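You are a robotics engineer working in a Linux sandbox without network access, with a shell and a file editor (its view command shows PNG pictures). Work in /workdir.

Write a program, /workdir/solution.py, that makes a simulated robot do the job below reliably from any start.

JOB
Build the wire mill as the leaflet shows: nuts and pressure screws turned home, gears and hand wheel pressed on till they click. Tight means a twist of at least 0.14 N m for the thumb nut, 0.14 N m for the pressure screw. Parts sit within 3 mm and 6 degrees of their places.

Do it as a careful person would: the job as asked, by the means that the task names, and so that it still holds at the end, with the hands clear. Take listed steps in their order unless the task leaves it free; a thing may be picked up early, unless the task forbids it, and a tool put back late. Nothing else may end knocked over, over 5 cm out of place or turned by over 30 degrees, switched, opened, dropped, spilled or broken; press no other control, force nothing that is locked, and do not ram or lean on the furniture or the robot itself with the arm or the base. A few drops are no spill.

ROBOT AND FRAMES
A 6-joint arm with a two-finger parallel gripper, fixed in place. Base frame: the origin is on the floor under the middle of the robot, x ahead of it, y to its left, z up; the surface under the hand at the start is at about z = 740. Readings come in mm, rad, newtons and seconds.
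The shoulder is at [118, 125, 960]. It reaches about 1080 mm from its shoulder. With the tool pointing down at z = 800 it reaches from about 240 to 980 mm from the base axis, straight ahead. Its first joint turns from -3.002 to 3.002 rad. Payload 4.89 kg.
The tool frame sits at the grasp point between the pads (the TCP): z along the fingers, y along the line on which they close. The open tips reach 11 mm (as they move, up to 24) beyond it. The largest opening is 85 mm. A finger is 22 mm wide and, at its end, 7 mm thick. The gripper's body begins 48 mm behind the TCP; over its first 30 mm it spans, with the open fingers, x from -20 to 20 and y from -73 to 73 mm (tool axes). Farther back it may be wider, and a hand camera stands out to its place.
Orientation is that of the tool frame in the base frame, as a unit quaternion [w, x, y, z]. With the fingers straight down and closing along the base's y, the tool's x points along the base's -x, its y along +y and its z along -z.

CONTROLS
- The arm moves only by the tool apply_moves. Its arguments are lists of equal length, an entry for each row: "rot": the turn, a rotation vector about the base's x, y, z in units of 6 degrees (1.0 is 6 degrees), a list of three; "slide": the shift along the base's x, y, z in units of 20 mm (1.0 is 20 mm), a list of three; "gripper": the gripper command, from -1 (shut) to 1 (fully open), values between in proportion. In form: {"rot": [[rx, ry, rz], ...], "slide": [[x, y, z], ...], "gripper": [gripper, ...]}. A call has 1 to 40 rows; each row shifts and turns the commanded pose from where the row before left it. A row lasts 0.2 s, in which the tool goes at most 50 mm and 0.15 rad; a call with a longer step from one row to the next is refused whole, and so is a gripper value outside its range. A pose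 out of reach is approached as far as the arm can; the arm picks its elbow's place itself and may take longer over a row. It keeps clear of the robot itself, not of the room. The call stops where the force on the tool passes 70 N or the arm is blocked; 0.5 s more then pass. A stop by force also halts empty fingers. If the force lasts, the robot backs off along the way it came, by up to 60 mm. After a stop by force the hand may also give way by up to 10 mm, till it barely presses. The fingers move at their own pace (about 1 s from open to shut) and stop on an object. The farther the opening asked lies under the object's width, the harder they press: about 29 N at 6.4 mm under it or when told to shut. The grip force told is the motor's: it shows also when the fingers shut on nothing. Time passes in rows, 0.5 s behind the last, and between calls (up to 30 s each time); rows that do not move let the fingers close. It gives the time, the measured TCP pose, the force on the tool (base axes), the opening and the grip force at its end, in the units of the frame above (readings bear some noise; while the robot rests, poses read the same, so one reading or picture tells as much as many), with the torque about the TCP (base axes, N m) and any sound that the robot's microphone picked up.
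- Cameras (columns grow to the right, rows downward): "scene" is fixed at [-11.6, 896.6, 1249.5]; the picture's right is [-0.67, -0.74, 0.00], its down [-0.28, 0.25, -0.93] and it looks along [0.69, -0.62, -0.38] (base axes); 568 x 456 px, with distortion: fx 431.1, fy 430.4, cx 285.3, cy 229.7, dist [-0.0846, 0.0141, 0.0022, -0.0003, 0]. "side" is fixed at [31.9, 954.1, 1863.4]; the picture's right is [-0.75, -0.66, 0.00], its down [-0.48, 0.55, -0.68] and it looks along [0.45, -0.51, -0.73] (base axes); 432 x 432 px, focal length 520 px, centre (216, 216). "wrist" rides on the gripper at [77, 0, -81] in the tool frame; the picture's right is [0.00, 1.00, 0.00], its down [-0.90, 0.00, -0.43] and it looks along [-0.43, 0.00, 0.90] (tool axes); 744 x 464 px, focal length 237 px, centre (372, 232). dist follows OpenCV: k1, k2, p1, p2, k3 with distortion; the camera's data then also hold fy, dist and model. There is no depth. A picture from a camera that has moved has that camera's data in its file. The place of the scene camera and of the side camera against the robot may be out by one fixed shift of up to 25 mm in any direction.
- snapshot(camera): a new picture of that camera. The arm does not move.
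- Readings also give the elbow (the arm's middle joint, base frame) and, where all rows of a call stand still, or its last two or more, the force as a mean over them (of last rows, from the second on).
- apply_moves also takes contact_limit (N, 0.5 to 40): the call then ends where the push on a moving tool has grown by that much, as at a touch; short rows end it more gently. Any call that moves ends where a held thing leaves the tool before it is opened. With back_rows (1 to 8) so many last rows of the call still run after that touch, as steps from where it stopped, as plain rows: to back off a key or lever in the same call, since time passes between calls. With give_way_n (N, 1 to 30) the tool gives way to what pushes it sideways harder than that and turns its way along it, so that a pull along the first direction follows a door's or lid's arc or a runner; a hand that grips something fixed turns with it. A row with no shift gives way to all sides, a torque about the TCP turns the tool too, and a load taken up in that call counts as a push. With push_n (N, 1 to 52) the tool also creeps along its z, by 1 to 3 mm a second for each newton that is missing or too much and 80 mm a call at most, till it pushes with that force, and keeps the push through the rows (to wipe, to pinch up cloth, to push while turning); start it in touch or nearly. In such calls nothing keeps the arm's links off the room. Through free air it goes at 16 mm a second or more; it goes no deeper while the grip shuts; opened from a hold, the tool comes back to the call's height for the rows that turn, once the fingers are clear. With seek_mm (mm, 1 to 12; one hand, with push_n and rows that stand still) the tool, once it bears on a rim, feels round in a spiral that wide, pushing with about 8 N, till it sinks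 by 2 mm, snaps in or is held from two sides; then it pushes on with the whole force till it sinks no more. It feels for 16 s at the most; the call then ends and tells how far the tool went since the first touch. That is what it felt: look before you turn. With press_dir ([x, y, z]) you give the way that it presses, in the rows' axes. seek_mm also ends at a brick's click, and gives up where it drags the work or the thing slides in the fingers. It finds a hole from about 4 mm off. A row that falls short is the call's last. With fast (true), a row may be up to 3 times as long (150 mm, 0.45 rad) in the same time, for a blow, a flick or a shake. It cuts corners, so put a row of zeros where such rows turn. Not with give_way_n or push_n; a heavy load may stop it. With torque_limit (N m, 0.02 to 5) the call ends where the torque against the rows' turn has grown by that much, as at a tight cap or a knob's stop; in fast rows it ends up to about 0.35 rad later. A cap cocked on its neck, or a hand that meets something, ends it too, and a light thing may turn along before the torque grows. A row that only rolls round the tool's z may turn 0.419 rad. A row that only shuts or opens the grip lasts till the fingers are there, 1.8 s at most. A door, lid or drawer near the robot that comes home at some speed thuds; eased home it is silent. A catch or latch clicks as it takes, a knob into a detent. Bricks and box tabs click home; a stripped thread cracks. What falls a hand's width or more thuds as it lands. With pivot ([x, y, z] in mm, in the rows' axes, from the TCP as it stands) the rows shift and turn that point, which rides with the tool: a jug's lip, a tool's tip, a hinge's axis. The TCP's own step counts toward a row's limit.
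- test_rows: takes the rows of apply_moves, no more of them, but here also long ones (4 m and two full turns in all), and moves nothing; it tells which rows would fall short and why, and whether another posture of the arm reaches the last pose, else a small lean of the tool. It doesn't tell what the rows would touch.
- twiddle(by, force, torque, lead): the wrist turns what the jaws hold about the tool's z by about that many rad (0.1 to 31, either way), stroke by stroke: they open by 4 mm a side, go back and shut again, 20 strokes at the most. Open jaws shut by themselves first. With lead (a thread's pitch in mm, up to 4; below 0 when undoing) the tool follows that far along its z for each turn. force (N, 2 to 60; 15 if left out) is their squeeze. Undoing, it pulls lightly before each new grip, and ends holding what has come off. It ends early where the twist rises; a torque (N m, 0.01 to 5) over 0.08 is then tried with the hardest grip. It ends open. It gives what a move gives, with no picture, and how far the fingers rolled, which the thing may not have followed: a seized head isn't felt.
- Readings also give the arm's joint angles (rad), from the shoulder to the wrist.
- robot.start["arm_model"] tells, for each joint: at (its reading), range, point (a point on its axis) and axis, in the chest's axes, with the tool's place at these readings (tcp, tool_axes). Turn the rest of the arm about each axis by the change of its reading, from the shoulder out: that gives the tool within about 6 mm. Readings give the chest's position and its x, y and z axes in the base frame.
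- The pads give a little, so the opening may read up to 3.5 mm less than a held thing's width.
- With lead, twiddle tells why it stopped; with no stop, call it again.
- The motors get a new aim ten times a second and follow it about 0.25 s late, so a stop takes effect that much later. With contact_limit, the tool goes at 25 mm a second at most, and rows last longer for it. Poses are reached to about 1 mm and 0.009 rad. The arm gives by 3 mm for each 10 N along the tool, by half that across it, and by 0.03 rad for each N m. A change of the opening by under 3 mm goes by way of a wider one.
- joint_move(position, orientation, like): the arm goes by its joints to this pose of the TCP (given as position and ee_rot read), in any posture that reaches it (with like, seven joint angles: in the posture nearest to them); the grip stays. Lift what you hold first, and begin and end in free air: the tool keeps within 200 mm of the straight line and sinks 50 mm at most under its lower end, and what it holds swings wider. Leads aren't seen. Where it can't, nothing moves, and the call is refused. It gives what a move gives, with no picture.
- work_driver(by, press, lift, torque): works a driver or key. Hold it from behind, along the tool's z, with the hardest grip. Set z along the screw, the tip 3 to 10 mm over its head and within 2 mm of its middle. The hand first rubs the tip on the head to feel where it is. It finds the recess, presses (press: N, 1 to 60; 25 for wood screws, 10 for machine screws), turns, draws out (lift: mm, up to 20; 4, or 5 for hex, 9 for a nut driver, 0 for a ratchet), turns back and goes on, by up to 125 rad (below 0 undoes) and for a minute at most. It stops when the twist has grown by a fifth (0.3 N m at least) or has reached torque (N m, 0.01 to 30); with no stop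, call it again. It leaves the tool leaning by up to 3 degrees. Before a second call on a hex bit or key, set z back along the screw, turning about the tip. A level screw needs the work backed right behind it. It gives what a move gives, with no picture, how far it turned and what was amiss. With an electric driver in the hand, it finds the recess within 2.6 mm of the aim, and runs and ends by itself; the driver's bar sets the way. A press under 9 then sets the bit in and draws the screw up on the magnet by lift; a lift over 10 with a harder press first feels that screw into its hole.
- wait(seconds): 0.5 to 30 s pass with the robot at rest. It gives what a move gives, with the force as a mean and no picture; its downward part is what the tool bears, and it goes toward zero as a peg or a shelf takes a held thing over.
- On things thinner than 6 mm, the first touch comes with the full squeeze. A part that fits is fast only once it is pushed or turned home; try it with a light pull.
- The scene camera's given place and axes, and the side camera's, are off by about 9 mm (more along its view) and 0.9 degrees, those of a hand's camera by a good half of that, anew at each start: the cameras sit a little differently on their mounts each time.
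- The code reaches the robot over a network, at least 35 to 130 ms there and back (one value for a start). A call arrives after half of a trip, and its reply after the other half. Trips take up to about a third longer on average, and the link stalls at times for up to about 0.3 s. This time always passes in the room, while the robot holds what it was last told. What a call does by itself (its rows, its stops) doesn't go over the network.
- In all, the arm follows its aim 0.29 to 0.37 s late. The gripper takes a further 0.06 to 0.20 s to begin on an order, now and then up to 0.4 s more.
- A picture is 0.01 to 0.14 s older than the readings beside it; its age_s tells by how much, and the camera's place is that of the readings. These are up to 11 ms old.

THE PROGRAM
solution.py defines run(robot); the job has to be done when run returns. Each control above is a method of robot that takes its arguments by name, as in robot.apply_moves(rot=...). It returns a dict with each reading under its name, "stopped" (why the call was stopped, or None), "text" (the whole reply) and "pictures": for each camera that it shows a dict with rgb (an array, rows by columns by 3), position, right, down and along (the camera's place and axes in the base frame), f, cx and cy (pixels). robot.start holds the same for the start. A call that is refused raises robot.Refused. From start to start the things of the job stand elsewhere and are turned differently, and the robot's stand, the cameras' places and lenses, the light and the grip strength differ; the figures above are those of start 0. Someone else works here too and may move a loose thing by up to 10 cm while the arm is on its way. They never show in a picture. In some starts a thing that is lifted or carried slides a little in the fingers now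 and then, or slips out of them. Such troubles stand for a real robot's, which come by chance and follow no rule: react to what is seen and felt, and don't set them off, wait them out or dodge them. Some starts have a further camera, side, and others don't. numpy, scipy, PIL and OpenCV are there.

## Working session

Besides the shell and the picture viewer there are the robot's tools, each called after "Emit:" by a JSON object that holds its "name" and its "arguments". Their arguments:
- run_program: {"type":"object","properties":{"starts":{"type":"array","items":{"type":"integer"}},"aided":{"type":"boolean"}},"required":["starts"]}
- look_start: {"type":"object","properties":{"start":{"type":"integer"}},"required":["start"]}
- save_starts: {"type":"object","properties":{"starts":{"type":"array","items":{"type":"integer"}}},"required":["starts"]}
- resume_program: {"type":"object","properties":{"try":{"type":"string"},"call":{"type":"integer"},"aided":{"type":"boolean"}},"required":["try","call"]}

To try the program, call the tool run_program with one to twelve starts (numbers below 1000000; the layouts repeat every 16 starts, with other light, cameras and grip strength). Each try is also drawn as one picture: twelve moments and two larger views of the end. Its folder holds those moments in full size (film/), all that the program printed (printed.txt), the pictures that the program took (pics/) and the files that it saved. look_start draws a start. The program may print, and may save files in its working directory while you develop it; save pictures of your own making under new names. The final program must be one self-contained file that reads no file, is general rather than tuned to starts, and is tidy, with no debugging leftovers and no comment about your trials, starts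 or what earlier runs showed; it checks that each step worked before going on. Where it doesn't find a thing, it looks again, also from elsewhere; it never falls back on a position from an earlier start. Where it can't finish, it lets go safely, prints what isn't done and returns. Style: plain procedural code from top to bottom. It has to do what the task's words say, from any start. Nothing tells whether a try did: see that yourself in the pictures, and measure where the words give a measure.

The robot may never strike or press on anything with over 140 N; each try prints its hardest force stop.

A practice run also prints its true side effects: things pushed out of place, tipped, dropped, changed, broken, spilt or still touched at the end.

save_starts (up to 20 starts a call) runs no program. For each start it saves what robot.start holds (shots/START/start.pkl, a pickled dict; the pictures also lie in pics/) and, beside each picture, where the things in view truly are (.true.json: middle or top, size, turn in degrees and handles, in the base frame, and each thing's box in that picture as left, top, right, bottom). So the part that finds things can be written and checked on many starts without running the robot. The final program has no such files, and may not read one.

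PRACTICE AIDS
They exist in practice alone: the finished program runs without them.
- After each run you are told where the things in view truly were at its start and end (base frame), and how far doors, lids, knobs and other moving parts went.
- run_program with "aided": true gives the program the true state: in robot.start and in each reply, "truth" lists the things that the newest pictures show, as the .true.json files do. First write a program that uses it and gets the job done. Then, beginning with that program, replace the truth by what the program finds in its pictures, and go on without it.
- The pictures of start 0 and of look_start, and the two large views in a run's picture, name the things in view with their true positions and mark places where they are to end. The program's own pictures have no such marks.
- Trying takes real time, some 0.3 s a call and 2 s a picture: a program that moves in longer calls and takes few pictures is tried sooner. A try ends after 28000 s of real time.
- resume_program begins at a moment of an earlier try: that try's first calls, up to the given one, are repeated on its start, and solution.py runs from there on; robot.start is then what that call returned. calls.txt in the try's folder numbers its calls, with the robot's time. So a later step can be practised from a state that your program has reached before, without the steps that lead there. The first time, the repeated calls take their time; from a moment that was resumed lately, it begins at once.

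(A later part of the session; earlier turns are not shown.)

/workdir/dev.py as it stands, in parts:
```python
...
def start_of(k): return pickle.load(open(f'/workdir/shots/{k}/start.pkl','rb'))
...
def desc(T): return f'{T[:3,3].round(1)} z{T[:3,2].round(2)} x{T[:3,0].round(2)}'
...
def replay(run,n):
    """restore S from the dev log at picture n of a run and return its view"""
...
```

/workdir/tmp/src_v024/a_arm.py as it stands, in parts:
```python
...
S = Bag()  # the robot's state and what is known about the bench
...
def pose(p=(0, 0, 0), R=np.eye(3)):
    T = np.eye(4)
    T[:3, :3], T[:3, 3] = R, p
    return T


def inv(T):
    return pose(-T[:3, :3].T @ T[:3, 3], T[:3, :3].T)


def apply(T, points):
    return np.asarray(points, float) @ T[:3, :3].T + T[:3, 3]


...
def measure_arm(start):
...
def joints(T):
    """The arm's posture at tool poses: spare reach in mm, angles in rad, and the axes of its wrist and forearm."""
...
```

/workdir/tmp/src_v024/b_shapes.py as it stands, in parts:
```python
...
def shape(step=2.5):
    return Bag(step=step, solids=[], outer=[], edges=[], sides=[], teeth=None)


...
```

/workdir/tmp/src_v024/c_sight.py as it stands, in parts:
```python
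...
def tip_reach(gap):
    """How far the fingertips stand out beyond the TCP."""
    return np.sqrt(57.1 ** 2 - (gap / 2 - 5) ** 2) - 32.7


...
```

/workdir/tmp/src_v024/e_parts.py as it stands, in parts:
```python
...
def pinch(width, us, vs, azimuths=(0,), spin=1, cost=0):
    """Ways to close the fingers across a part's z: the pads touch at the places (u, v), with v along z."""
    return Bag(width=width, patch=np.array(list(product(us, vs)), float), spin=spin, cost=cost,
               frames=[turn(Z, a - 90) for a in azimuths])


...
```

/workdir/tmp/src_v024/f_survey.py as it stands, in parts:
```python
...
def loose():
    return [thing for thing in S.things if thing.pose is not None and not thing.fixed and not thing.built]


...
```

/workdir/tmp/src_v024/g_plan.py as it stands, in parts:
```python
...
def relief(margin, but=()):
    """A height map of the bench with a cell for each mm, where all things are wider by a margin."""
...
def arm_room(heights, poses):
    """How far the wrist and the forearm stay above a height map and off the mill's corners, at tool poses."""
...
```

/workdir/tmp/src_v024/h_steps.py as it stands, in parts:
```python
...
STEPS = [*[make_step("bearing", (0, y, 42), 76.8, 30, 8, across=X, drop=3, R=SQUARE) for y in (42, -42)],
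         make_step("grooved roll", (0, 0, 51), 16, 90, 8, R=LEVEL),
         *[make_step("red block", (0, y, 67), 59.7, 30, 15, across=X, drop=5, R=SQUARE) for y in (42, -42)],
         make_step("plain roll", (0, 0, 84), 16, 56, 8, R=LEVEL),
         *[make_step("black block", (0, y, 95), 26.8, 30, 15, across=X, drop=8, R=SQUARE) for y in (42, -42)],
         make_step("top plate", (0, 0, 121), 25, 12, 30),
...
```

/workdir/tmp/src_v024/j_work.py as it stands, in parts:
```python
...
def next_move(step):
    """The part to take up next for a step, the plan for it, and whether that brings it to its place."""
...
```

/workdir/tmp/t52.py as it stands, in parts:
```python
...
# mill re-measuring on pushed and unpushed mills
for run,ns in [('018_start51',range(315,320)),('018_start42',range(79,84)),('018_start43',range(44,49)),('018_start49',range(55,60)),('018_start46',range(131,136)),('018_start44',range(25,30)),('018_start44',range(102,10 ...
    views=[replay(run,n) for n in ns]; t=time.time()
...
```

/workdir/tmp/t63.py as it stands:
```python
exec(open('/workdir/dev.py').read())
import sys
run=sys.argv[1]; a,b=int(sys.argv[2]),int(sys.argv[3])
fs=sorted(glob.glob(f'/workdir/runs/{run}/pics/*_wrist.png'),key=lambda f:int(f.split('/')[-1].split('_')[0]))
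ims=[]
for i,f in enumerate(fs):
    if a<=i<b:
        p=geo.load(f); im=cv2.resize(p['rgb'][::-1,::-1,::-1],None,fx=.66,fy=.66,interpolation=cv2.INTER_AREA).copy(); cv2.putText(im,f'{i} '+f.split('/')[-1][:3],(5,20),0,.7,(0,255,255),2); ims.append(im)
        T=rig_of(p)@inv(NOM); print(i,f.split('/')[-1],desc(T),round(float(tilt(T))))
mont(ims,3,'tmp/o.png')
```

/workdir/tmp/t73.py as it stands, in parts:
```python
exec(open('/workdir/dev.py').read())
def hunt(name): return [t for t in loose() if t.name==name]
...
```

Emit:
{"name": "run_program", "arguments": {"starts": [200,201,202,203,204,205,207,215,220,223,212,213]}}

```text
start 200: the program ran to its end; ended at 1049 s after 522 calls; force stops 0; side effects: none; picture: runs/024_start200/film.png
truly, at the start (base frame, mm): bronze bearing middle [697.0, 601.0, 760.0], turned -79.0 degrees; bronze bearing middle [533.0, 164.0, 760.0], turned -33.0 degrees; red spring block middle [717.0, 499.0, 768.0], turned -62.0 degrees; red spring block middle [613.0, 213.0, 768.0], turned 46.0 degrees; black pressure block middle [647.0, 449.0, 763.0], turned 158.0 degrees; black pressure block middle [490.0, 538.0, 751.0], turned 10.0 degrees; grooved roll middle [576.0, 607.0, 772.0], turned 0.0 degrees; plain roll middle [646.0, 617.0, 772.0], turned 0.0 degrees; top plate middle [761.0, 605.0, 777.0], turned -90.0 degrees; brass pinion middle [617.0, -82.0, 759.0], turned 36.0 degrees; black steel gear middle [571.0, 65.0, 767.0], turned 0.0 degrees; white nylon gear middle [571.0, 5.0, 767.0], turned 0.0 degrees; hand wheel middle [658.0, 113.0, 788.0], turned 180.0 degrees; thumb nut middle [494.0, 353.0, 747.0], turned -86.0 degrees; pressure screw middle [820.0, -16.0, 775.0], turned 14.0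 degrees; thumb nut middle [802.0, 690.0, 759.0], turned -105.0 degrees
truly, at the end (base frame, mm): bronze bearing middle [721.0, 392.0, 794.0], turned -90.0 degrees; bronze bearing middle [721.0, 308.0, 794.0], turned -90.0 degrees; red spring block middle [721.0, 308.0, 819.0], turned -90.0 degrees; red spring block middle [721.0, 392.0, 819.0], turned 90.0 degrees; black pressure block middle [721.0, 308.0, 847.0], turned 90.0 degrees; black pressure block middle [721.0, 392.0, 847.0], turned 90.0 degrees; grooved roll middle [721.0, 333.0, 803.0], turned 0.0 degrees; plain roll middle [721.0, 343.0, 836.0], turned 0.0 degrees; top plate middle [720.0, 350.0, 888.0], turned -90.0 degrees; brass pinion middle [720.0, 350.0, 914.0], turned 90.0 degrees; black steel gear middle [721.0, 289.0, 803.0], turned 0.0 degrees; white nylon gear middle [720.0, 289.0, 836.0], turned 0.0 degrees; hand wheel middle [721.0, 255.0, 803.0], turned 180.0 degrees; thumb nut middle [742.0, 392.0, 880.0], turned -107.0 degrees; pressure screw middle [720.0, 308.0, 882.0], turned -71.0 degrees; thumb nut middle [700.0, 308.0, 880.0], turned -106.0 degrees

start 201: the program ran to its end; ended at 1103 s after 541 calls; force stops 0; side effects: none; picture: runs/024_start201/film.png
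truly, at the start (base frame, mm): bronze bearing middle [532.0, 737.0, 748.0], turned -39.0 degrees; bronze bearing middle [762.0, 454.0, 760.0], turned -56.0 degrees; red spring block middle [698.0, 180.0, 768.0], turned 8.0 degrees; red spring block middle [406.0, 368.0, 757.0], turned 97.0 degrees; black pressure block middle [515.0, 467.0, 763.0], turned -133.0 degrees; black pressure block middle [748.0, 281.0, 763.0], turned 158.0 degrees; grooved roll middle [367.0, 518.0, 772.0], turned 45.0 degrees; plain roll middle [409.0, 575.0, 772.0], turned 45.0 degrees; top plate middle [499.0, 648.0, 777.0], turned -45.0 degrees; brass pinion middle [919.0, 98.0, 753.0], turned -94.0 degrees; black steel gear middle [747.0, 132.0, 767.0], turned 45.0 degrees; white nylon gear middle [789.0, 89.0, 767.0], turned 45.0 degrees; hand wheel middle [774.0, 227.0, 788.0], turned -135.0 degrees; thumb nut middle [645.0, 618.0, 751.0], turned -28.0 degrees; pressure screw middle [833.0, 49.0, 763.0], turned -178.0 degrees; thumb nut middle [431.0, 704.0, 759.0], turned 124.0 degrees
truly, at the end (base frame, mm): bronze bearing middle [621.0, 469.0, 794.0], turned -45.0 degrees; bronze bearing middle [680.0, 410.0, 794.0], turned -45.0 degrees; red spring block middle [621.0, 469.0, 819.0], turned -45.0 degrees; red spring block middle [680.0, 410.0, 819.0], turned 135.0 degrees; black pressure block middle [621.0, 469.0, 847.0], turned -45.0 degrees; black pressure block middle [680.0, 410.0, 847.0], turned 135.0 degrees; grooved roll middle [663.0, 427.0, 803.0], turned 45.0 degrees; plain roll middle [655.0, 434.0, 836.0], turned 46.0 degrees; top plate middle [651.0, 439.0, 888.0], turned -45.0 degrees; brass pinion middle [651.0, 439.0, 914.0], turned 135.0 degrees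; black steel gear middle [694.0, 396.0, 803.0], turned 45.0 degrees; white nylon gear middle [694.0, 396.0, 835.0], turned 46.0 degrees; hand wheel middle [718.0, 372.0, 803.0], turned -136.0 degrees; thumb nut middle [666.0, 395.0, 880.0], turned -34.0 degrees; pressure screw middle [681.0, 409.0, 882.0], turned 136.0 degrees; thumb nut middle [636.0, 484.0, 880.0], turned 112.0 degrees

start 202: the program ran to its end; ended at 1113 s after 577 calls; force stops 0; side effects: none; picture: runs/024_start202/film.png
truly, at the start (base frame, mm): bronze bearing middle [558.0, 281.0, 760.0], turned -157.0 degrees; bronze bearing middle [502.0, 386.0, 751.0], turned 157.0 degrees; red spring block middle [760.0, 457.0, 768.0], turned -38.0 degrees; red spring block middle [505.0, 453.0, 756.0], turned -123.0 degrees; black pressure block middle [638.0, 446.0, 763.0], turned -97.0 degrees; black pressure block middle [781.0, 255.0, 763.0], turned -85.0 degrees; grooved roll middle [576.0, 607.0, 772.0], turned 0.0 degrees; plain roll middle [646.0, 617.0, 772.0], turned 0.0 degrees; top plate middle [805.0, 644.0, 777.0], turned 72.0 degrees; brass pinion middle [516.0, -50.0, 759.0], turned -67.0 degrees; black steel gear middle [571.0, 65.0, 767.0], turned 0.0 degrees; white nylon gear middle [571.0, 5.0, 767.0], turned 0.0 degrees; hand wheel middle [658.0, 113.0, 788.0], turned 180.0 degrees; thumb nut middle [512.0, 657.0, 751.0], turned 91.0 degrees; pressure screw middle [847.0, -37.0, 763.0], turned 10.0 degrees; thumb nut middle [763.0, 548.0, 759.0], turned 95.0 degrees
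truly, at the end (base frame, mm): bronze bearing middle [721.0, 392.0, 794.0], turned -90.0 degrees; bronze bearing middle [721.0, 307.0, 794.0], turned -90.0 degrees; red spring block middle [721.0, 308.0, 819.0], turned -90.0 degrees; red spring block middle [721.0, 392.0, 819.0], turned -90.0 degrees; black pressure block middle [720.0, 392.0, 847.0], turned -90.0 degrees; black pressure block middle [721.0, 307.0, 847.0], turned -90.0 degrees; grooved roll middle [721.0, 333.0, 803.0], turned 0.0 degrees; plain roll middle [721.0, 343.0, 836.0], turned 0.0 degrees; top plate middle [721.0, 350.0, 888.0], turned 90.0 degrees; brass pinion middle [722.0, 350.0, 914.0], turned -90.0 degrees; black steel gear middle [721.0, 288.0, 803.0], turned 0.0 degrees; white nylon gear middle [721.0, 288.0, 836.0], turned 0.0 degrees; hand wheel middle [722.0, 255.0, 803.0], turned 179.0 degrees; thumb nut middle [700.0, 308.0, 880.0], turned 9.0 degrees; pressure screw middle [721.0, 392.0, 882.0], turned 7.0 degrees; thumb nut middle [742.0, 392.0, 880.0], turned 92.0 degrees

start 203: the program ran to its end; ended at 1071 s after 579 calls; force stops 0; side effects: none; picture: runs/024_start203/film.png
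truly, at the start (base frame, mm): bronze bearing middle [565.0, 338.0, 756.0], turned 145.0 degrees; bronze bearing middle [868.0, 392.0, 760.0], turned 15.0 degrees; red spring block middle [857.0, 462.0, 768.0], turned 62.0 degrees; red spring block middle [860.0, 339.0, 768.0], turned -176.0 degrees; black pressure block middle [569.0, 444.0, 761.0], turned 129.0 degrees; black pressure block middle [765.0, 465.0, 763.0], turned 43.0 degrees; grooved roll middle [626.0, 607.0, 772.0], turned 0.0 degrees; plain roll middle [696.0, 618.0, 772.0], turned 0.0 degrees; top plate middle [837.0, 667.0, 777.0], turned 134.0 degrees; brass pinion middle [667.0, -72.0, 759.0], turned -177.0 degrees; black steel gear middle [621.0, 65.0, 767.0], turned 0.0 degrees; white nylon gear middle [621.0, 5.0, 767.0], turned 0.0 degrees; hand wheel middle [708.0, 114.0, 788.0], turned 180.0 degrees; thumb nut middle [679.0, 314.0, 759.0], turned 41.0 degrees; pressure screw middle [764.0, 236.0, 775.0], turned 119.0 degrees; thumb nut middle [620.0, 341.0, 759.0], turned -68.0 degrees
truly, at the end (base frame, mm): bronze bearing middle [771.0, 393.0, 794.0], turned 90.0 degrees; bronze bearing middle [771.0, 309.0, 794.0], turned 90.0 degrees; red spring block middle [771.0, 309.0, 819.0], turned 89.0 degrees; red spring block middle [772.0, 393.0, 819.0], turned -90.0 degrees; black pressure block middle [771.0, 308.0, 847.0], turned 90.0 degrees; black pressure block middle [771.0, 393.0, 847.0], turned 90.0 degrees; grooved roll middle [771.0, 333.0, 803.0], turned 0.0 degrees; plain roll middle [771.0, 344.0, 836.0], turned 0.0 degrees; top plate middle [771.0, 351.0, 888.0], turned 90.0 degrees; brass pinion middle [771.0, 351.0, 914.0], turned -90.0 degrees; black steel gear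 middle [772.0, 289.0, 803.0], turned 0.0 degrees; white nylon gear middle [771.0, 289.0, 836.0], turned 0.0 degrees; hand wheel middle [772.0, 255.0, 803.0], turned 180.0 degrees; thumb nut middle [750.0, 308.0, 880.0], turned 38.0 degrees; pressure screw middle [771.0, 393.0, 882.0], turned 126.0 degrees; thumb nut middle [792.0, 392.0, 880.0], turned -76.0 degrees

start 204: the program ran to its end; ended at 164 s after 80 calls; force stops 0; side effects: none; picture: runs/024_start204/film.png
truly, at the start (base frame, mm): bronze bearing middle [1087.0, -112.0, 754.0], turned -165.0 degrees; bronze bearing middle [816.0, 97.0, 754.0], turned -70.0 degrees; red spring block middle [825.0, -13.0, 768.0], turned -59.0 degrees; red spring block middle [504.0, -210.0, 756.0], turned 60.0 degrees; black pressure block middle [950.0, -48.0, 763.0], turned 98.0 degrees; black pressure block middle [887.0, -273.0, 763.0], turned 9.0 degrees; grooved roll middle [907.0, 93.0, 772.0], turned -45.0 degrees; plain roll middle [964.0, 51.0, 772.0], turned -45.0 degrees; top plate middle [1071.0, -23.0, 777.0], turned -129.0 degrees; brass pinion middle [488.0, -437.0, 759.0], turned 98.0 degrees; black steel gear middle [520.0, -287.0, 767.0], turned -45.0 degrees; white nylon gear middle [478.0, -330.0, 767.0], turned -45.0 degrees; hand wheel middle [616.0, -314.0, 788.0], turned 135.0 degrees; thumb nut middle [799.0, -89.0, 759.0], turned -86.0 degrees; pressure screw middle [439.0, -281.0, 763.0], turned 143.0 degrees; thumb nut middle [855.0, -64.0, 759.0], turned 98.0 degrees
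truly, at the end (base frame, mm): bronze bearing middle [1149.0, -172.0, 748.0], turned -162.0 degrees; bronze bearing middle [858.0, -162.0, 794.0], turned -135.0 degrees; red spring block middle [825.0, -13.0, 768.0], turned -59.0 degrees; red spring block middle [504.0, -210.0, 756.0], turned 60.0 degrees; black pressure block middle [950.0, -48.0, 763.0], turned 98.0 degrees; black pressure block middle [887.0, -273.0, 763.0], turned 9.0 degrees; grooved roll middle [907.0, 93.0, 772.0], turned -45.0 degrees; plain roll middle [964.0, 51.0, 772.0], turned -45.0 degrees; top plate middle [1071.0, -23.0, 777.0], turned -129.0 degrees; brass pinion middle [488.0, -437.0, 759.0], turned 98.0 degrees; black steel gear middle [520.0, -287.0, 767.0], turned -45.0 degrees; white nylon gear middle [478.0, -330.0, 767.0], turned -45.0 degrees; hand wheel middle [616.0, -314.0, 788.0], turned 135.0 degrees; thumb nut middle [799.0, -89.0, 759.0], turned -86.0 degrees; pressure screw middle [439.0, -281.0, 763.0], turned 143.0 degrees; thumb nut middle [855.0, -64.0, 759.0], turned 98.0 degrees
F bearing
Stopped: there is no way to grasp the bearing. Not done: bearing, grooved roll, red block, red block, plain roll, black block, black block, top plate, thumb nut, thumb nut, white gear, black gear, hand wheel, pressure screw, pressure screw, pinion.

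start 205: the program ran to its end; ended at 1027 s after 504 calls; force stops 0; side effects: none; picture: runs/024_start205/film.png
truly, at the start (base frame, mm): bronze bearing middle [594.0, 761.0, 760.0], turned -4.0 degrees; bronze bearing middle [399.0, 560.0, 748.0], turned -133.0 degrees; red spring block middle [389.0, 745.0, 756.0], turned -1.0 degrees; red spring block middle [584.0, 272.0, 768.0], turned 161.0 degrees; black pressure block middle [485.0, 249.0, 763.0], turned -20.0 degrees; black pressure block middle [713.0, 267.0, 763.0], turned -149.0 degrees; grooved roll middle [476.0, 707.0, 772.0], turned 0.0 degrees; plain roll middle [546.0, 717.0, 772.0], turned 0.0 degrees; top plate middle [717.0, 746.0, 777.0], turned -159.0 degrees; brass pinion middle [432.0, 265.0, 771.0], turned 160.0 degrees; black steel gear middle [471.0, 165.0, 767.0], turned 0.0 degrees; white nylon gear middle [471.0, 105.0, 767.0], turned 0.0 degrees; hand wheel middle [558.0, 213.0, 788.0], turned 180.0 degrees; thumb nut middle [400.0, 444.0, 747.0], turned 140.0 degrees; pressure screw middle [767.0, 79.0, 763.0], turned 115.0 degrees; thumb nut middle [662.0, 659.0, 759.0], turned -139.0 degrees
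truly, at the end (base frame, mm): bronze bearing middle [621.0, 408.0, 794.0], turned 90.0 degrees; bronze bearing middle [621.0, 492.0, 794.0], turned -90.0 degrees; red spring block middle [621.0, 408.0, 819.0], turned -90.0 degrees; red spring block middle [621.0, 492.0, 819.0], turned 90.0 degrees; black pressure block middle [621.0, 408.0, 847.0], turned -90.0 degrees; black pressure block middle [621.0, 492.0, 847.0], turned -90.0 degrees; grooved roll middle [621.0, 433.0, 803.0], turned 0.0 degrees; plain roll middle [621.0, 443.0, 836.0], turned 0.0 degrees; top plate middle [621.0, 450.0, 888.0], turned -90.0 degrees; brass pinion middle [621.0, 450.0, 914.0], turned 90.0 degrees; black steel gear middle [621.0, 389.0, 803.0], turned 0.0 degrees; white nylon gear middle [620.0, 389.0, 836.0], turned 0.0 degrees; hand wheel middle [621.0, 355.0, 803.0], turned 179.0 degrees; thumb nut middle [642.0, 492.0, 880.0], turned 116.0 degrees; pressure screw middle [621.0, 492.0, 882.0], turned 67.0 degrees; thumb nut middle [600.0, 408.0, 880.0], turned -156.0 degrees

start 207: the program ran to its end; ended at 1257 s after 619 calls; force stops 0; side effects: none; picture: runs/024_start207/film.png
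truly, at the start (base frame, mm): bronze bearing middle [668.0, 591.0, 760.0], turned -155.0 degrees; bronze bearing middle [753.0, 552.0, 760.0], turned -101.0 degrees; red spring block middle [638.0, 845.0, 751.0], turned 117.0 degrees; red spring block middle [792.0, 281.0, 768.0], turned -90.0 degrees; black pressure block middle [587.0, 221.0, 763.0], turned 55.0 degrees; black pressure block middle [720.0, 149.0, 763.0], turned 110.0 degrees; grooved roll middle [576.0, 707.0, 772.0], turned 0.0 degrees; plain roll middle [646.0, 718.0, 772.0], turned 0.0 degrees; top plate middle [733.0, 744.0, 777.0], turned -54.0 degrees; brass pinion middle [825.0, 38.0, 753.0], turned -34.0 degrees; black steel gear middle [571.0, 165.0, 767.0], turned 0.0 degrees; white nylon gear middle [571.0, 105.0, 767.0], turned 0.0 degrees; hand wheel middle [658.0, 214.0, 788.0], turned 180.0 degrees; thumb nut middle [635.0, 455.0, 759.0], turned -35.0 degrees; pressure screw middle [517.0, 228.0, 763.0], turned 69.0 degrees; thumb nut middle [647.0, 289.0, 759.0], turned 8.0 degrees
truly, at the end (base frame, mm): bronze bearing middle [721.0, 493.0, 794.0], turned -90.0 degrees; bronze bearing middle [721.0, 408.0, 794.0], turned -90.0 degrees; red spring block middle [722.0, 408.0, 819.0], turned 90.0 degrees; red spring block middle [721.0, 493.0, 819.0], turned -90.0 degrees; black pressure block middle [721.0, 409.0, 847.0], turned 90.0 degrees; black pressure block middle [721.0, 493.0, 847.0], turned 90.0 degrees; grooved roll middle [721.0, 433.0, 803.0], turned -180.0 degrees; plain roll middle [721.0, 444.0, 836.0], turned 1.0 degrees; top plate middle [721.0, 450.0, 888.0], turned -90.0 degrees; brass pinion middle [720.0, 450.0, 914.0], turned 90.0 degrees; black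 steel gear middle [721.0, 389.0, 803.0], turned -180.0 degrees; white nylon gear middle [722.0, 389.0, 835.0], turned 1.0 degrees; hand wheel middle [721.0, 356.0, 803.0], turned -180.0 degrees; thumb nut middle [700.0, 408.0, 880.0], turned -39.0 degrees; pressure screw middle [721.0, 408.0, 882.0], turned 174.0 degrees; thumb nut middle [742.0, 492.0, 880.0], turned -3.0 degrees

start 215: the program ran to its end; ended at 1139 s after 573 calls; force stops 0; side effects: none; picture: runs/024_start215/film.png
truly, at the start (base frame, mm): bronze bearing middle [1071.0, 93.0, 756.0], turned 120.0 degrees; bronze bearing middle [655.0, -386.0, 760.0], turned 135.0 degrees; red spring block middle [936.0, -153.0, 768.0], turned 106.0 degrees; red spring block middle [746.0, -142.0, 768.0], turned 40.0 degrees; black pressure block middle [706.0, -62.0, 763.0], turned -157.0 degrees; black pressure block middle [424.0, -290.0, 751.0], turned 131.0 degrees; grooved roll middle [907.0, 93.0, 772.0], turned -45.0 degrees; plain roll middle [964.0, 51.0, 772.0], turned -45.0 degrees; top plate middle [1023.0, -15.0, 777.0], turned 66.0 degrees; brass pinion middle [650.0, -103.0, 771.0], turned -107.0 degrees; black steel gear middle [520.0, -287.0, 767.0], turned -45.0 degrees; white nylon gear middle [478.0, -330.0, 767.0], turned -45.0 degrees; hand wheel middle [616.0, -314.0, 788.0], turned 135.0 degrees; thumb nut middle [782.0, -349.0, 759.0], turned -42.0 degrees; pressure screw middle [698.0, -448.0, 775.0], turned 55.0 degrees; thumb nut middle [748.0, 30.0, 751.0], turned 68.0 degrees
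truly, at the end (base frame, mm): bronze bearing middle [858.0, -162.0, 794.0], turned 45.0 degrees; bronze bearing middle [799.0, -221.0, 794.0], turned -135.0 degrees; red spring block middle [858.0, -161.0, 819.0], turned 45.0 degrees; red spring block middle [799.0, -221.0, 819.0], turned 45.0 degrees; black pressure block middle [858.0, -162.0, 847.0], turned -135.0 degrees; black pressure block middle [799.0, -221.0, 847.0], turned 45.0 degrees; grooved roll middle [816.0, -204.0, 803.0], turned -45.0 degrees; plain roll middle [823.0, -196.0, 836.0], turned -45.0 degrees; top plate middle [828.0, -192.0, 888.0], turned 45.0 degrees; brass pinion middle [828.0, -192.0, 914.0], turned -135.0 degrees; black steel gear middle [785.0, -235.0, 803.0], turned -45.0 degrees; white nylon gear middle [785.0, -235.0, 836.0], turned -45.0 degrees; hand wheel middle [761.0, -259.0, 803.0], turned 134.0 degrees; thumb nut middle [872.0, -176.0, 880.0], turned -50.0 degrees; pressure screw middle [798.0, -222.0, 882.0], turned -1.0 degrees; thumb nut middle [783.0, -206.0, 880.0], turned -26.0 degrees

start 220: the program ran to its end; ended at 1122 s after 546 calls; force stops 0; side effects: none; picture: runs/024_start220/film.png
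truly, at the start (base frame, mm): bronze bearing middle [1087.0, -112.0, 754.0], turned -165.0 degrees; bronze bearing middle [816.0, 96.0, 754.0], turned -70.0 degrees; red spring block middle [825.0, -14.0, 768.0], turned -59.0 degrees; red spring block middle [504.0, -210.0, 756.0], turned 60.0 degrees; black pressure block middle [950.0, -48.0, 763.0], turned 98.0 degrees; black pressure block middle [887.0, -273.0, 763.0], turned 9.0 degrees; grooved roll middle [907.0, 92.0, 772.0], turned -45.0 degrees; plain roll middle [964.0, 50.0, 772.0], turned -45.0 degrees; top plate middle [1071.0, -24.0, 777.0], turned -129.0 degrees; brass pinion middle [488.0, -437.0, 759.0], turned 98.0 degrees; black steel gear middle [520.0, -287.0, 767.0], turned -45.0 degrees; white nylon gear middle [478.0, -330.0, 767.0], turned -45.0 degrees; hand wheel middle [616.0, -314.0, 788.0], turned 135.0 degrees; thumb nut middle [799.0, -89.0, 759.0], turned -86.0 degrees; pressure screw middle [439.0, -281.0, 763.0], turned 143.0 degrees; thumb nut middle [855.0, -65.0, 759.0], turned 98.0 degrees
truly, at the end (base frame, mm): bronze bearing middle [798.0, -221.0, 794.0], turned -135.0 degrees; bronze bearing middle [858.0, -162.0, 794.0], turned -135.0 degrees; red spring block middle [858.0, -162.0, 819.0], turned -135.0 degrees; red spring block middle [798.0, -221.0, 819.0], turned 45.0 degrees; black pressure block middle [858.0, -162.0, 847.0], turned 45.0 degrees; black pressure block middle [798.0, -221.0, 847.0], turned 45.0 degrees; grooved roll middle [816.0, -204.0, 803.0], turned -45.0 degrees; plain roll middle [823.0, -196.0, 836.0], turned -45.0 degrees; top plate middle [828.0, -191.0, 888.0], turned -135.0 degrees; brass pinion middle [828.0, -192.0, 914.0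], turned 45.0 degrees; black steel gear middle [784.0, -235.0, 803.0], turned -45.0 degrees; white nylon gear middle [784.0, -235.0, 836.0], turned -45.0 degrees; hand wheel middle [761.0, -259.0, 803.0], turned 134.0 degrees; thumb nut middle [783.0, -207.0, 880.0], turned -90.0 degrees; pressure screw middle [798.0, -221.0, 882.0], turned 117.0 degrees; thumb nut middle [872.0, -177.0, 880.0], turned 91.0 degrees

start 223: the program ran to its end; ended at 1132 s after 600 calls; force stops 0; side effects: none; picture: runs/024_start223/film.png
truly, at the start (base frame, mm): bronze bearing middle [668.0, 591.0, 760.0], turned -155.0 degrees; bronze bearing middle [753.0, 552.0, 760.0], turned -101.0 degrees; red spring block middle [638.0, 845.0, 751.0], turned 117.0 degrees; red spring block middle [792.0, 281.0, 768.0], turned -90.0 degrees; black pressure block middle [587.0, 221.0, 763.0], turned 55.0 degrees; black pressure block middle [720.0, 149.0, 763.0], turned 110.0 degrees; grooved roll middle [576.0, 707.0, 772.0], turned 0.0 degrees; plain roll middle [646.0, 718.0, 772.0], turned 0.0 degrees; top plate middle [733.0, 744.0, 777.0], turned -54.0 degrees; brass pinion middle [825.0, 38.0, 753.0], turned -34.0 degrees; black steel gear middle [571.0, 165.0, 767.0], turned 0.0 degrees; white nylon gear middle [571.0, 105.0, 767.0], turned 0.0 degrees; hand wheel middle [658.0, 214.0, 788.0], turned 180.0 degrees; thumb nut middle [635.0, 455.0, 759.0], turned -35.0 degrees; pressure screw middle [517.0, 228.0, 763.0], turned 69.0 degrees; thumb nut middle [647.0, 289.0, 759.0], turned 8.0 degrees
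truly, at the end (base frame, mm): bronze bearing middle [721.0, 493.0, 794.0], turned -90.0 degrees; bronze bearing middle [721.0, 408.0, 794.0], turned -90.0 degrees; red spring block middle [721.0, 408.0, 819.0], turned 90.0 degrees; red spring block middle [721.0, 493.0, 819.0], turned -90.0 degrees; black pressure block middle [721.0, 408.0, 847.0], turned 90.0 degrees; black pressure block middle [721.0, 493.0, 847.0], turned 90.0 degrees; grooved roll middle [721.0, 433.0, 803.0], turned 0.0 degrees; plain roll middle [721.0, 444.0, 836.0], turned 1.0 degrees; top plate middle [721.0, 450.0, 888.0], turned -90.0 degrees; brass pinion middle [720.0, 450.0, 914.0], turned 90.0 degrees; black steel gear middle [721.0, 389.0, 803.0], turned 0.0 degrees; white nylon gear middle [721.0, 389.0, 835.0], turned 1.0 degrees; hand wheel middle [721.0, 356.0, 803.0], turned 179.0 degrees; thumb nut middle [700.0, 408.0, 880.0], turned -38.0 degrees; pressure screw middle [721.0, 492.0, 882.0], turned 70.0 degrees; thumb nut middle [742.0, 492.0, 880.0], turned 6.0 degrees

start 212: the program ran to its end; ended at 1111 s after 557 calls; force stops 0; side effects: none; picture: runs/024_start212/film.png
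truly, at the start (base frame, mm): bronze bearing middle [563.0, 632.0, 756.0], turned 117.0 degrees; bronze bearing middle [566.0, 295.0, 756.0], turned 97.0 degrees; red spring block middle [556.0, 336.0, 762.0], turned -90.0 degrees; red spring block middle [542.0, 377.0, 751.0], turned -166.0 degrees; black pressure block middle [633.0, 413.0, 763.0], turned 100.0 degrees; black pressure block middle [621.0, -54.0, 751.0], turned -47.0 degrees; grooved roll middle [626.0, 607.0, 772.0], turned 0.0 degrees; plain roll middle [696.0, 617.0, 772.0], turned 0.0 degrees; top plate middle [785.0, 602.0, 777.0], turned -64.0 degrees; brass pinion middle [706.0, -82.0, 753.0], turned -45.0 degrees; black steel gear middle [621.0, 65.0, 767.0], turned 0.0 degrees; white nylon gear middle [621.0, 5.0, 767.0], turned 0.0 degrees; hand wheel middle [708.0, 113.0, 788.0], turned 180.0 degrees; thumb nut middle [710.0, 486.0, 759.0], turned -37.0 degrees; pressure screw middle [851.0, 88.0, 775.0], turned -108.0 degrees; thumb nut middle [682.0, 346.0, 759.0], turned -14.0 degrees
truly, at the end (base frame, mm): bronze bearing middle [771.0, 392.0, 794.0], turned 90.0 degrees; bronze bearing middle [770.0, 307.0, 794.0], turned 90.0 degrees; red spring block middle [771.0, 392.0, 819.0], turned -90.0 degrees; red spring block middle [770.0, 308.0, 819.0], turned 91.0 degrees; black pressure block middle [770.0, 392.0, 847.0], turned 90.0 degrees; black pressure block middle [770.0, 308.0, 847.0], turned -90.0 degrees; grooved roll middle [771.0, 333.0, 803.0], turned 0.0 degrees; plain roll middle [770.0, 343.0, 836.0], turned 1.0 degrees; top plate middle [771.0, 350.0, 888.0], turned -90.0 degrees; brass pinion middle [771.0, 350.0, 914.0], turned 90.0 degrees; black steel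 gear middle [771.0, 289.0, 803.0], turned 0.0 degrees; white nylon gear middle [770.0, 288.0, 835.0], turned 1.0 degrees; hand wheel middle [771.0, 255.0, 803.0], turned 180.0 degrees; thumb nut middle [749.0, 308.0, 880.0], turned -39.0 degrees; pressure screw middle [771.0, 308.0, 882.0], turned -120.0 degrees; thumb nut middle [791.0, 392.0, 880.0], turned -25.0 degrees

start 213: the program ran to its end; ended at 1056 s after 567 calls; force stops 0; side effects: none; picture: runs/024_start213/film.png
truly, at the start (base frame, mm): bronze bearing middle [586.0, 327.0, 760.0], turned 64.0 degrees; bronze bearing middle [505.0, 458.0, 760.0], turned -9.0 degrees; red spring block middle [402.0, 647.0, 756.0], turned -89.0 degrees; red spring block middle [389.0, 473.0, 751.0], turned 148.0 degrees; black pressure block middle [417.0, 231.0, 758.0], turned 63.0 degrees; black pressure block middle [407.0, 84.0, 757.0], turned -106.0 degrees; grooved roll middle [476.0, 707.0, 772.0], turned 0.0 degrees; plain roll middle [546.0, 717.0, 772.0], turned 0.0 degrees; top plate middle [706.0, 744.0, 777.0], turned 132.0 degrees; brass pinion middle [509.0, 278.0, 771.0], turned -109.0 degrees; black steel gear middle [471.0, 165.0, 767.0], turned 0.0 degrees; white nylon gear middle [471.0, 105.0, 767.0], turned 0.0 degrees; hand wheel middle [558.0, 213.0, 788.0], turned 180.0 degrees; thumb nut middle [655.0, 568.0, 759.0], turned -4.0 degrees; pressure screw middle [591.0, 96.0, 775.0], turned -113.0 degrees; thumb nut middle [530.0, 528.0, 759.0], turned -85.0 degrees
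truly, at the end (base frame, mm): bronze bearing middle [621.0, 407.0, 794.0], turned 91.0 degrees; bronze bearing middle [620.0, 492.0, 794.0], turned -90.0 degrees; red spring block middle [620.0, 492.0, 819.0], turned -90.0 degrees; red spring block middle [621.0, 408.0, 819.0], turned -89.0 degrees; black pressure block middle [620.0, 492.0, 847.0], turned 90.0 degrees; black pressure block middle [621.0, 408.0, 847.0], turned -89.0 degrees; grooved roll middle [621.0, 433.0, 803.0], turned 0.0 degrees; plain roll middle [620.0, 443.0, 836.0], turned 1.0 degrees; top plate middle [621.0, 450.0, 888.0], turned 90.0 degrees; brass pinion middle [621.0, 450.0, 914.0], turned -90.0 degrees; black steel gear middle [621.0, 388.0, 803.0], turned 0.0 degrees; white nylon gear middle [621.0, 388.0, 835.0], turned 1.0 degrees; hand wheel middle [621.0, 355.0, 803.0], turned 180.0 degrees; thumb nut middle [641.0, 492.0, 880.0], turned -11.0 degrees; pressure screw middle [621.0, 408.0, 882.0], turned 176.0 degrees; thumb nut middle [600.0, 408.0, 880.0], turned -95.0 degrees
```

```bash
cd /workdir && cut -c1-220 runs/024_start204/log.txt | tail -32; echo; for d in runs/024_start*; do echo $d $(grep -c TROUBLE $d/log.txt) $(grep -c bumped $d/log.txt) $(grep -c leant $d/replies.txt); grep -E "TROUBLE|bumped|CRASH" $d/log.txt | cut -c1-150; done
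```

```text
  44.8 #30 p15 plan bearing True 22.60 29.60 4.54 0.00 35.05 0.00 <[-212.5,195.2,1.5] z[-0.52,0.24,0.82] x[-0.74,0.36,-0.57]>
  80.6 #32 p16 confirm bearing 0.59 [0.59,0.5] 2.30 1.00 0.95 False <[-212.5,195.2,1.5] z[-0.53,0.21,0.82] x[-0.75,0.33,-0.57]>
  80.6 #32 p16 there red block 1 2.11 1.00 1.14
  86.3 #36 p16 gripped bearing 22.60 22.90 [0.37,0.04,0.23]
  91.7 #39 p17 inhand bearing [0.67,0.67,0.42,0.33,0.68] [-0.08,-0.02,-0.23,-0.25,0.75,0.27] True <[1.0,41.2,149.3] z[0.01,0.0,1.0] x[0.0,1.0,-0.0]>
  98.0 #43 p17 entered False 70.82 [3.4,0.7,-0.2]
 101.8 #44 p17 deep False 0.72 0.00 [-0.07,-0.21,0.4]
 108.2 #48 p18 seated bearing 1 [0.67,0.67] 2.57 0.68 [0.24,0.53,0.09] 0.39
 108.2 #48 p18 STEP 1 bearing
   cpu 44 real 319
 108.2 #48 p18 plan bearing False 39.60 54.60 7.95 0.00 27.31 15.50 <[126.5,239.9,1.5] z[0.3,-0.17,0.94] x[0.51,0.86,-0.01]>
 113.5 #50 p19 confirm bearing 0.58 [0.58,0.48] 2.28 1.00 0.61 False <[127.0,239.7,1.5] z[0.3,-0.17,0.94] x[0.51,0.86,-0.01]>
 113.5 #50 p19 there top plate 1 3.05 0.93 0.61
 121.8 #56 p19 gripped bearing 39.60 0.10 [-0.01,0.42,-0.73]
 125.0 #58 p19 TROUBLE the fingers missed the bearing
 133.3 #65 p22 there bearing 3 0.06 0.03 0.22
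 133.3 #65 p22 there top plate 2 2.93 0.87 0.61
 133.3 #65 p22 find bearing 0.57 0 0.82 <[213.6,240.9,-3.6] z[-0.0,-0.0,1.0] x[0.46,0.89,0.0]>
 133.3 #65 p22 TROUBLE there is no way to grasp the bearing
 145.2 #72 p25 there plain roll 1 2.03 1.00 0.89
 145.2 #72 p25 there black block 2 2.64 0.66 0.95
 145.2 #72 p25 there top plate 3 3.01 0.93 0.47
 145.2 #72 p25 find bearing 0.44 0 0.78 <[213.6,241.1,-3.6] z[0.0,0.0,-1.0] x[0.47,0.88,0.0]>
 145.2 #72 p25 TROUBLE there is no way to grasp the bearing
 158.1 #79 p28 there plain roll 1 2.12 0.97 0.45
 158.1 #79 p28 there black block 1 2.74 0.96 1.36
 158.1 #79 p28 there top plate 3 2.88 0.91 0.74
 158.1 #79 p28 find bearing 0.37 0 0.79 <[213.6,240.8,-3.6] z[-0.0,-0.0,1.0] x[0.46,0.89,0.0]>
 158.1 #79 p28 TROUBLE there is no way to grasp the bearing
 158.1 #79 p28 FAILED there is no way to grasp the bearing
 158.1 #79 p28 CRASH Traceback (most recent call last): |   File "solution.py", line 2118, in run |     carry_out(step) |     ~~~~~~~~~^^^^^^ |   File "solution.py", line 2169, in carry_out |     try: _carry(step) |     
 164.1 #80 p28 END cpu 62 real 418

runs/024_start200 0 0 0
runs/024_start201 0 0 0
runs/024_start202 2 0 0
 119.5 #60 p20 TROUBLE the bearing slipped out of the fingers
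 902.4 #479 p65 TROUBLE the pressure screw slipped out of the fingers
runs/024_start203 0 0 0
runs/024_start204 4 0 0
 125.0 #58 p19 TROUBLE the fingers missed the bearing
 133.3 #65 p22 TROUBLE there is no way to grasp the bearing
 145.2 #72 p25 TROUBLE there is no way to grasp the bearing
 158.1 #79 p28 TROUBLE there is no way to grasp the bearing
 158.1 #79 p28 CRASH Traceback (most recent call last): |   File "solution.py", line 2118, in run |     carry_out(step) |     ~~~~~~~~~^^^^^^ |   File
runs/024_start205 0 0 0
runs/024_start207 2 0 0
 142.3 #68 p23 TROUBLE the bearing slipped out of the fingers
 816.1 #419 p67 TROUBLE the pressure screw slipped out of the fingers
runs/024_start212 1 0 0
 136.8 #72 p22 TROUBLE the bearing slipped out of the fingers
runs/024_start213 0 1 0
 115.4 #57 p20 bumped 12.23 [-0.3,0.5,1.5]
runs/024_start215 0 1 0
 266.9 #143 p32 bumped 16.72 [-2.0,-1.4,1.9]
runs/024_start220 0 0 0
runs/024_start223 0 0 0
```

```bash
cd /workdir && python tmp/t63.py 024_start204 17 29 | cut -c1-110
```

```text
17 049_wrist.png [ 858.  -162.8  927.6] z[ 0.  0. -1.] x[-0.7   0.71  0.  ] 4
18 060_wrist.png [ 847.9 -184.2  924.8] z[-0.15 -0.31 -0.94] x[ 0.4   0.85 -0.34] 20
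19 063_wrist.png [1046.9 -109.1  827.1] z[ 0.46  0.   -0.89] x[-0.75  0.54 -0.38] 27
20 076_wrist.png [1055.8 -111.1  916.3] z[ 0.5   0.04 -0.86] x[-0.86 -0.06 -0.5 ] 31
21 078_wrist.png [1045.8 -100.5  915.5] z[ 0.4  -0.4  -0.82] x[-0.58  0.58 -0.57] 35
22 080_wrist.png [1029.1  -49.9  902.1] z[ 0.33 -0.75 -0.57] x[-0.23  0.53 -0.82] 55
23 084_wrist.png [1003.3   11.   902.7] z[ 0.33 -0.75 -0.57] x[-0.23  0.53 -0.82] 55
24 086_wrist.png [1028.2  -51.2  917. ] z[ 0.35 -0.35 -0.86] x[-0.62  0.61 -0.5 ] 30
25 088_wrist.png [1042.2  -47.8  916.3] z[ 0.41  0.07 -0.91] x[-0.89 -0.14 -0.42] 25
26 092_wrist.png [1054.3  -44.9  914.7] z[ 0.41  0.07 -0.9 ] x[-0.89 -0.15 -0.42] 25
27 094_wrist.png [1042.7  -47.7  917.6] z[ 0.35 -0.35 -0.86] x[-0.61  0.62 -0.5 ] 30
28 096_wrist.png [1016.2   13.3  901.7] z[ 0.33 -0.75 -0.57] x[-0.22  0.53 -0.82] 55
```

View /workdir/tmp/o.png

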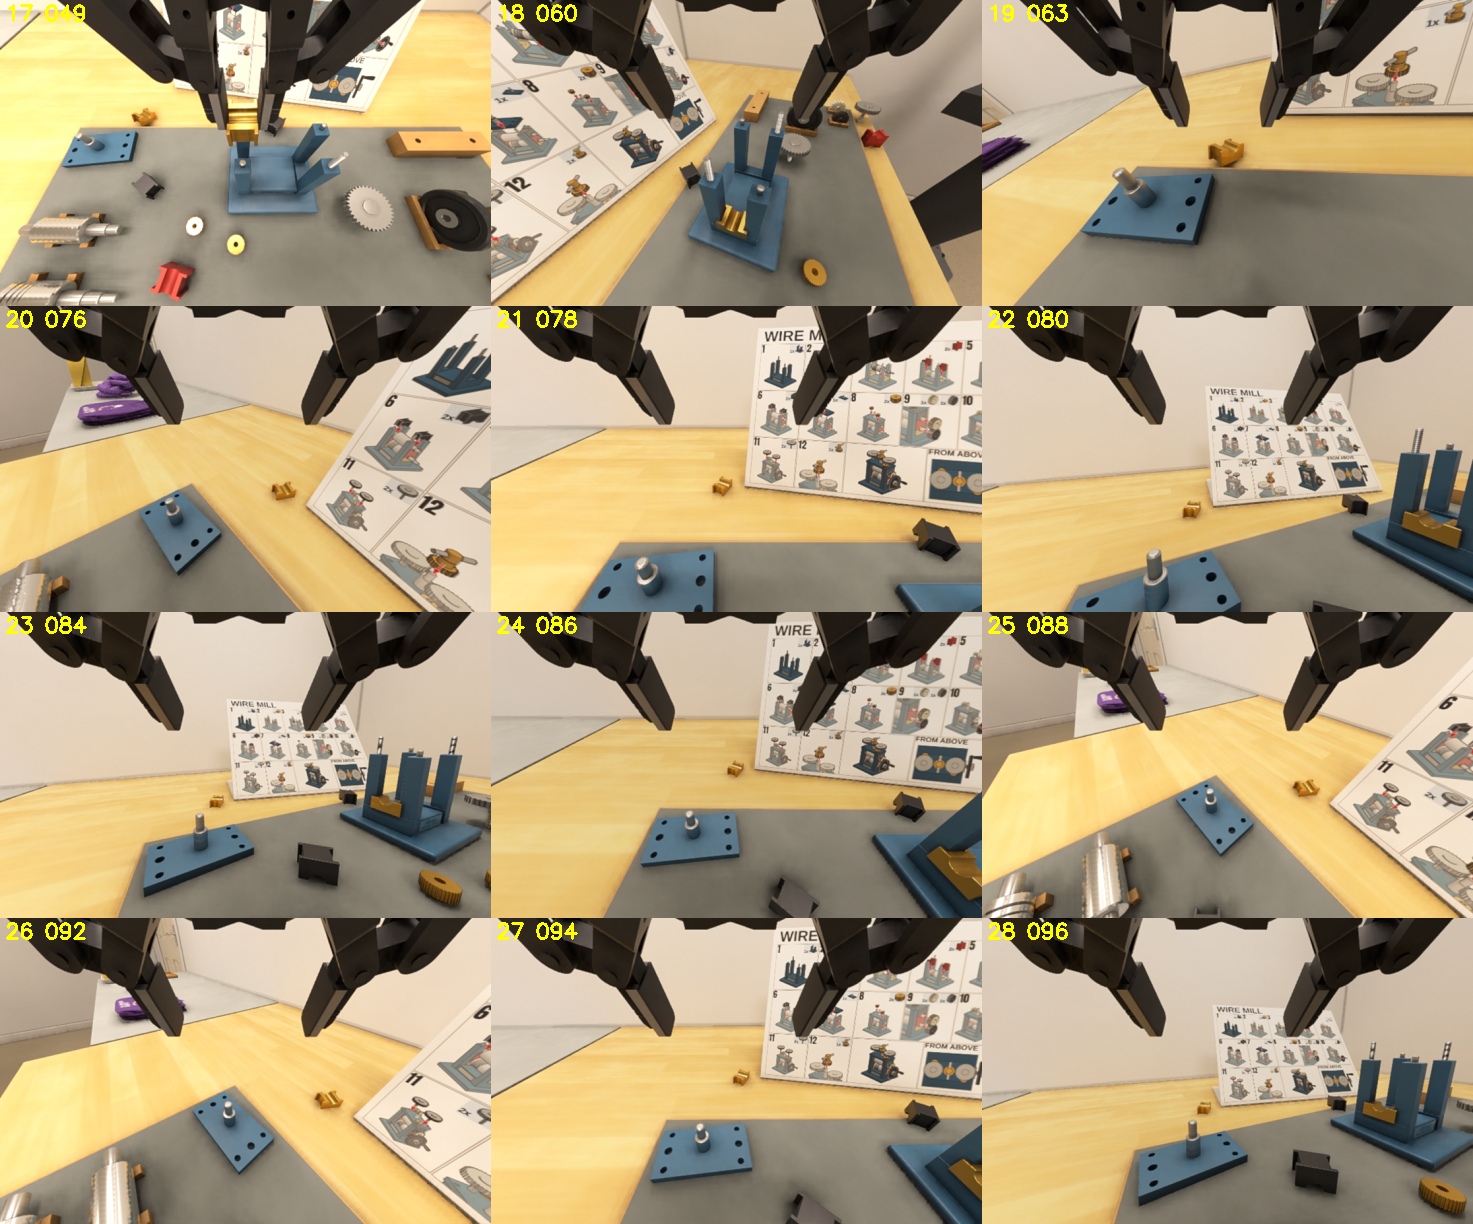

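```bash
cd /workdir && grep -n -A22 "^def block_shape" src/b_shapes.py; grep -n -A22 "^def tip_reach" src/*.py | cut -c1-150; sed -n '/#5[0-8] /p' runs/024_start204/replies.txt | cut -c1-200; cat > tmp/t74.py <<'E'
exec(open('/workdir/dev.py').read())
def hunt(name): return [t for t in loose() if t.name==name]
for run,n in (('024_start204',18),('024_start220',18),('019_start60',18),('018_start44',18)):
    measure_arm(start_of(12)); S.asked=85; S.failed=[]
    v=replay(run,n)
    t,pl,d=next_move(STEPS[1]); U=t.pose@pl.G
    print(run,pl.pinch.width,pl.cost.round(2),desc(U),'room',arm_room(relief(1),[U]).round(),'spare',joints(U).spare.round(),'tips at',tip_reach(40))
    c=np.array([(x,y,z) for x in(-11.3,11.3) for y in(-16.8,16.8) for z in(-8.4,8.4)]); c=t.shape.hull
    q=apply(inv(pl.G),c); q[:,2]=tip_reach(40)-q[:,2]
    print(q[abs(q[:,1])>17].round(1).tolist())
E
python tmp/t74.py; grep -A4 "STEP 1 " runs/024_start220/log.txt | cut -c1-170; grep "gripped bearing" runs/024_start220/log.txt
```

```text
92:def block_shape(height, notches):
93-    """A slider with an H-shaped plan; notches holds 1 for a half bore on top and -1 for one below."""
94-    s, h, r = shape(), height / 2, 7.4
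95-    half_bore = pose(R=turn(Y, 90))
96-    for sx, sy in product((1, -1), (1, -1)):
97-        plan = np.array([(0, 12.4), (8.5, 12.4), (8.5, 16.8), (11.3, 16.8)]) * (sx, sy)
98-        box(s, (*plan[1], -h), (*plan[3], h), edges=False)
99-        for p in plan[1:]:
100-            line(s, (*p, -h), (*p, h))
101-        for side in (1, -1):
102-            path = [*plan, (11.3 * sx, r * sy * (side in notches))] + [(0, r * sy)] * (side in notches)
103-            for a, b in zip(path, path[1:]):
104-                line(s, (*a, side * h), (*b, side * h))
105-    for side, x in product(notches, (11.3, -11.3)):
106-        arc(s, r, x, shifted(half_bore, side * (h + 0.4) * Z), 93 - 90 * side - 180, 87 - 90 * side)
107-    cuts = [(-12.4, 0), (-r, 0), (-5.2, 4.9), (0, 7), (5.2, 4.9), (r, 0), (12.4, 0)]
108-    for pair in zip(cuts, cuts[1:]):
109-        s.solids.append(np.array([(x, y, side * (h - depth * (side in notches)))
110-                                  for x in (11.3, -11.3) for y, depth in pair for side in (1, -1)]))
111-    return s
112-
113-
114-def frame_shape():
src/c_sight.py:5:def tip_reach(gap):
src/c_sight.py-6-    """How far the fingertips stand out beyond the TCP."""
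src/c_sight.py-7-    return np.sqrt(57.1 ** 2 - (gap / 2 - 5) ** 2) - 32.7
src/c_sight.py-8-
src/c_sight.py-9-
src/c_sight.py-10-def hand_boxes(gap, closed=None):
src/c_sight.py-11-    """Boxes round the hand as (low, high) corners in the tool frame, taking in the way from gap to closed."""
src/c_sight.py-12-    closed = gap if closed is None else closed
src/c_sight.py-13-    inner, h, t = closed / 2, gap / 2, tip_reach(closed)
src/c_sight.py-14-    finger = [((-11, inner, t - 38), (11, h + 7.3, t)), ((-7.5, inner + 7, t - 38), (7.5, h + 13.7, t - 6.3)),
src/c_sight.py-15-              ((-14, inner, t - 60), (14, h + 15, t - 38)), ((-14, inner, t - 60), (14, h + 32, t - 43)),
src/c_sight.py-16-              ((-17, max(inner, 6), -62), (17, min(75, h + 46), t - 58)), ((-19.5, 6, -92), (19.5, 75, -62))]
src/c_sight.py-17-    other = [((a[0], -b[1], a[2]), (b[0], -a[1], b[2])) for a, b in finger]
src/c_sight.py-18-    return np.array(other + finger + [((-15, -42, -101), (15, 42, -48)), ((-38, -40, -200), (38, 40, -101)),
src/c_sight.py-19-                                      ((-54, -18, -118), (-31, 18, -82)), ((37, -16, -125), (97, 16, -82))])
src/c_sight.py-20-
src/c_sight.py-21-
src/c_sight.py-22-def carried(planes, T):
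src/c_sight.py-23-    """Plane equations taken along by a pose."""
src/c_sight.py-24-    normals = planes[..., :3] @ T[:3, :3].T
src/c_sight.py-25-    return np.concatenate([normals, planes[..., 3:] - (normals @ T[:3, 3])[..., None]], axis=-1)
src/c_sight.py-26-
src/c_sight.py-27-
#51 115.4 apply_moves 3  p[112.2,226.6,36.3] F[-0.21,0.92,0.5] T[0.01,0.01,0.02] gap 54.4 0.1 
#52 117.2 apply_moves 5 {'contact_limit': 5} p[117.3,231.1,21.9] F[0.0,0.14,-0.8] T[-0.03,-0.01,-0.01] gap 54.4 0.1 
#53 118.1 apply_moves 1  p[117.2,231.0,24.5] F[0.92,-0.5,-0.1] T[-0.01,-0.01,0.01] gap 54.4 0.0 
#54 119.1 apply_moves 1  p[116.3,230.9,22.9] F[-0.21,0.5,-0.5] T[0.03,0.03,-0.01] gap 54.4 0.1 
#55 120.1 apply_moves 1  p[117.3,231.0,22.6] F[0.57,0.14,-0.1] T[-0.01,0.0,0.0] gap 54.4 0.2 
#56 121.8 apply_moves 1  p[117.2,231.4,23.1] F[-0.42,-0.14,0.1] T[-0.0,-0.0,-0.02] gap 0.1 22.8 mean force: [0.01, 0.18, 0.28]
#57 123.6 apply_moves 1  p[117.2,231.4,23.0] F[-0.2,-0.6,1.1] T[-0.01,0.01,-0.03] gap 54.8 0.0 mean force: [-0.17, 0.0, -0.02]
#58 125.0 apply_moves 3  p[104.5,217.9,58.9] F[-0.0,-0.28,0.0] T[-0.01,0.01,0.02] gap 54.8 0.1 
024_start204 39.6 7.95 [116.4 231.3  23.4] z[ 0.32  0.32 -0.89] x[-0.91 -0.15 -0.39] room [7.] spare 7.0 tips at 22.394555084872046
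[[5.4, 20.0, -8.0], [-4.9, 20.0, 5.3], [0.9, -20.0, -11.4], [-9.4, -20.0, 1.9]]
024_start220 39.6 8.33 [118.5 231.6  23.5] z[ 0.33  0.33 -0.88] x[-0.91 -0.14 -0.39] room [5.] spare 7.0 tips at 22.394555084872046
[[7.4, 20.0, -8.0], [-2.9, 20.0, 5.3], [2.9, -20.0, -11.4], [-7.4, -20.0, 1.9]]
019_start60 39.6 7.63 [118.7 231.5  23.6] z[ 0.33  0.33 -0.89] x[0.91 0.14 0.39] room [5.] spare 6.0 tips at 22.394555084872046
[[-7.4, -20.0, -8.0], [2.9, -20.0, 5.3], [-2.9, 20.0, -11.4], [7.4, 20.0, 1.9]]
018_start44 39.6 7.84 [118.6 232.2  22.8] z[ 0.34  0.33 -0.88] x[-0.91 -0.14 -0.4 ] room [4.] spare 7.0 tips at 22.394555084872046
[[7.4, 20.0, -6.5], [-2.9, 20.0, 6.8], [2.9, -20.0, -9.9], [-7.4, -20.0, 3.4]]
 107.6 #50 p18 STEP 1 bearing
   cpu 44 real 312
 107.6 #50 p18 plan bearing False 39.60 46.60 8.33 0.00 27.97 15.50 <[126.9,240.1,1.0] z[0.29,-0.18,0.94] x[0.51,0.86,0.0]>
 112.5 #52 p19 confirm bearing 0.62 [0.62,0.52] 2.39 1.00 0.32 False <[127.1,240.0,1.0] z[0.29,-0.18,0.94] x[0.51,0.86,0.0]>
 112.5 #52 p19 there top plate 1 3.11 0.96 0.15
  85.7 #38 p16 gripped bearing 22.60 22.90 [0.17,-0.48,-0.2]
 119.0 #56 p19 gripped bearing 39.60 40.80 [0.43,0.28,0.19]
 156.1 #78 p25 gripped bearing 22.60 22.70 [0.28,0.02,0.31]
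```

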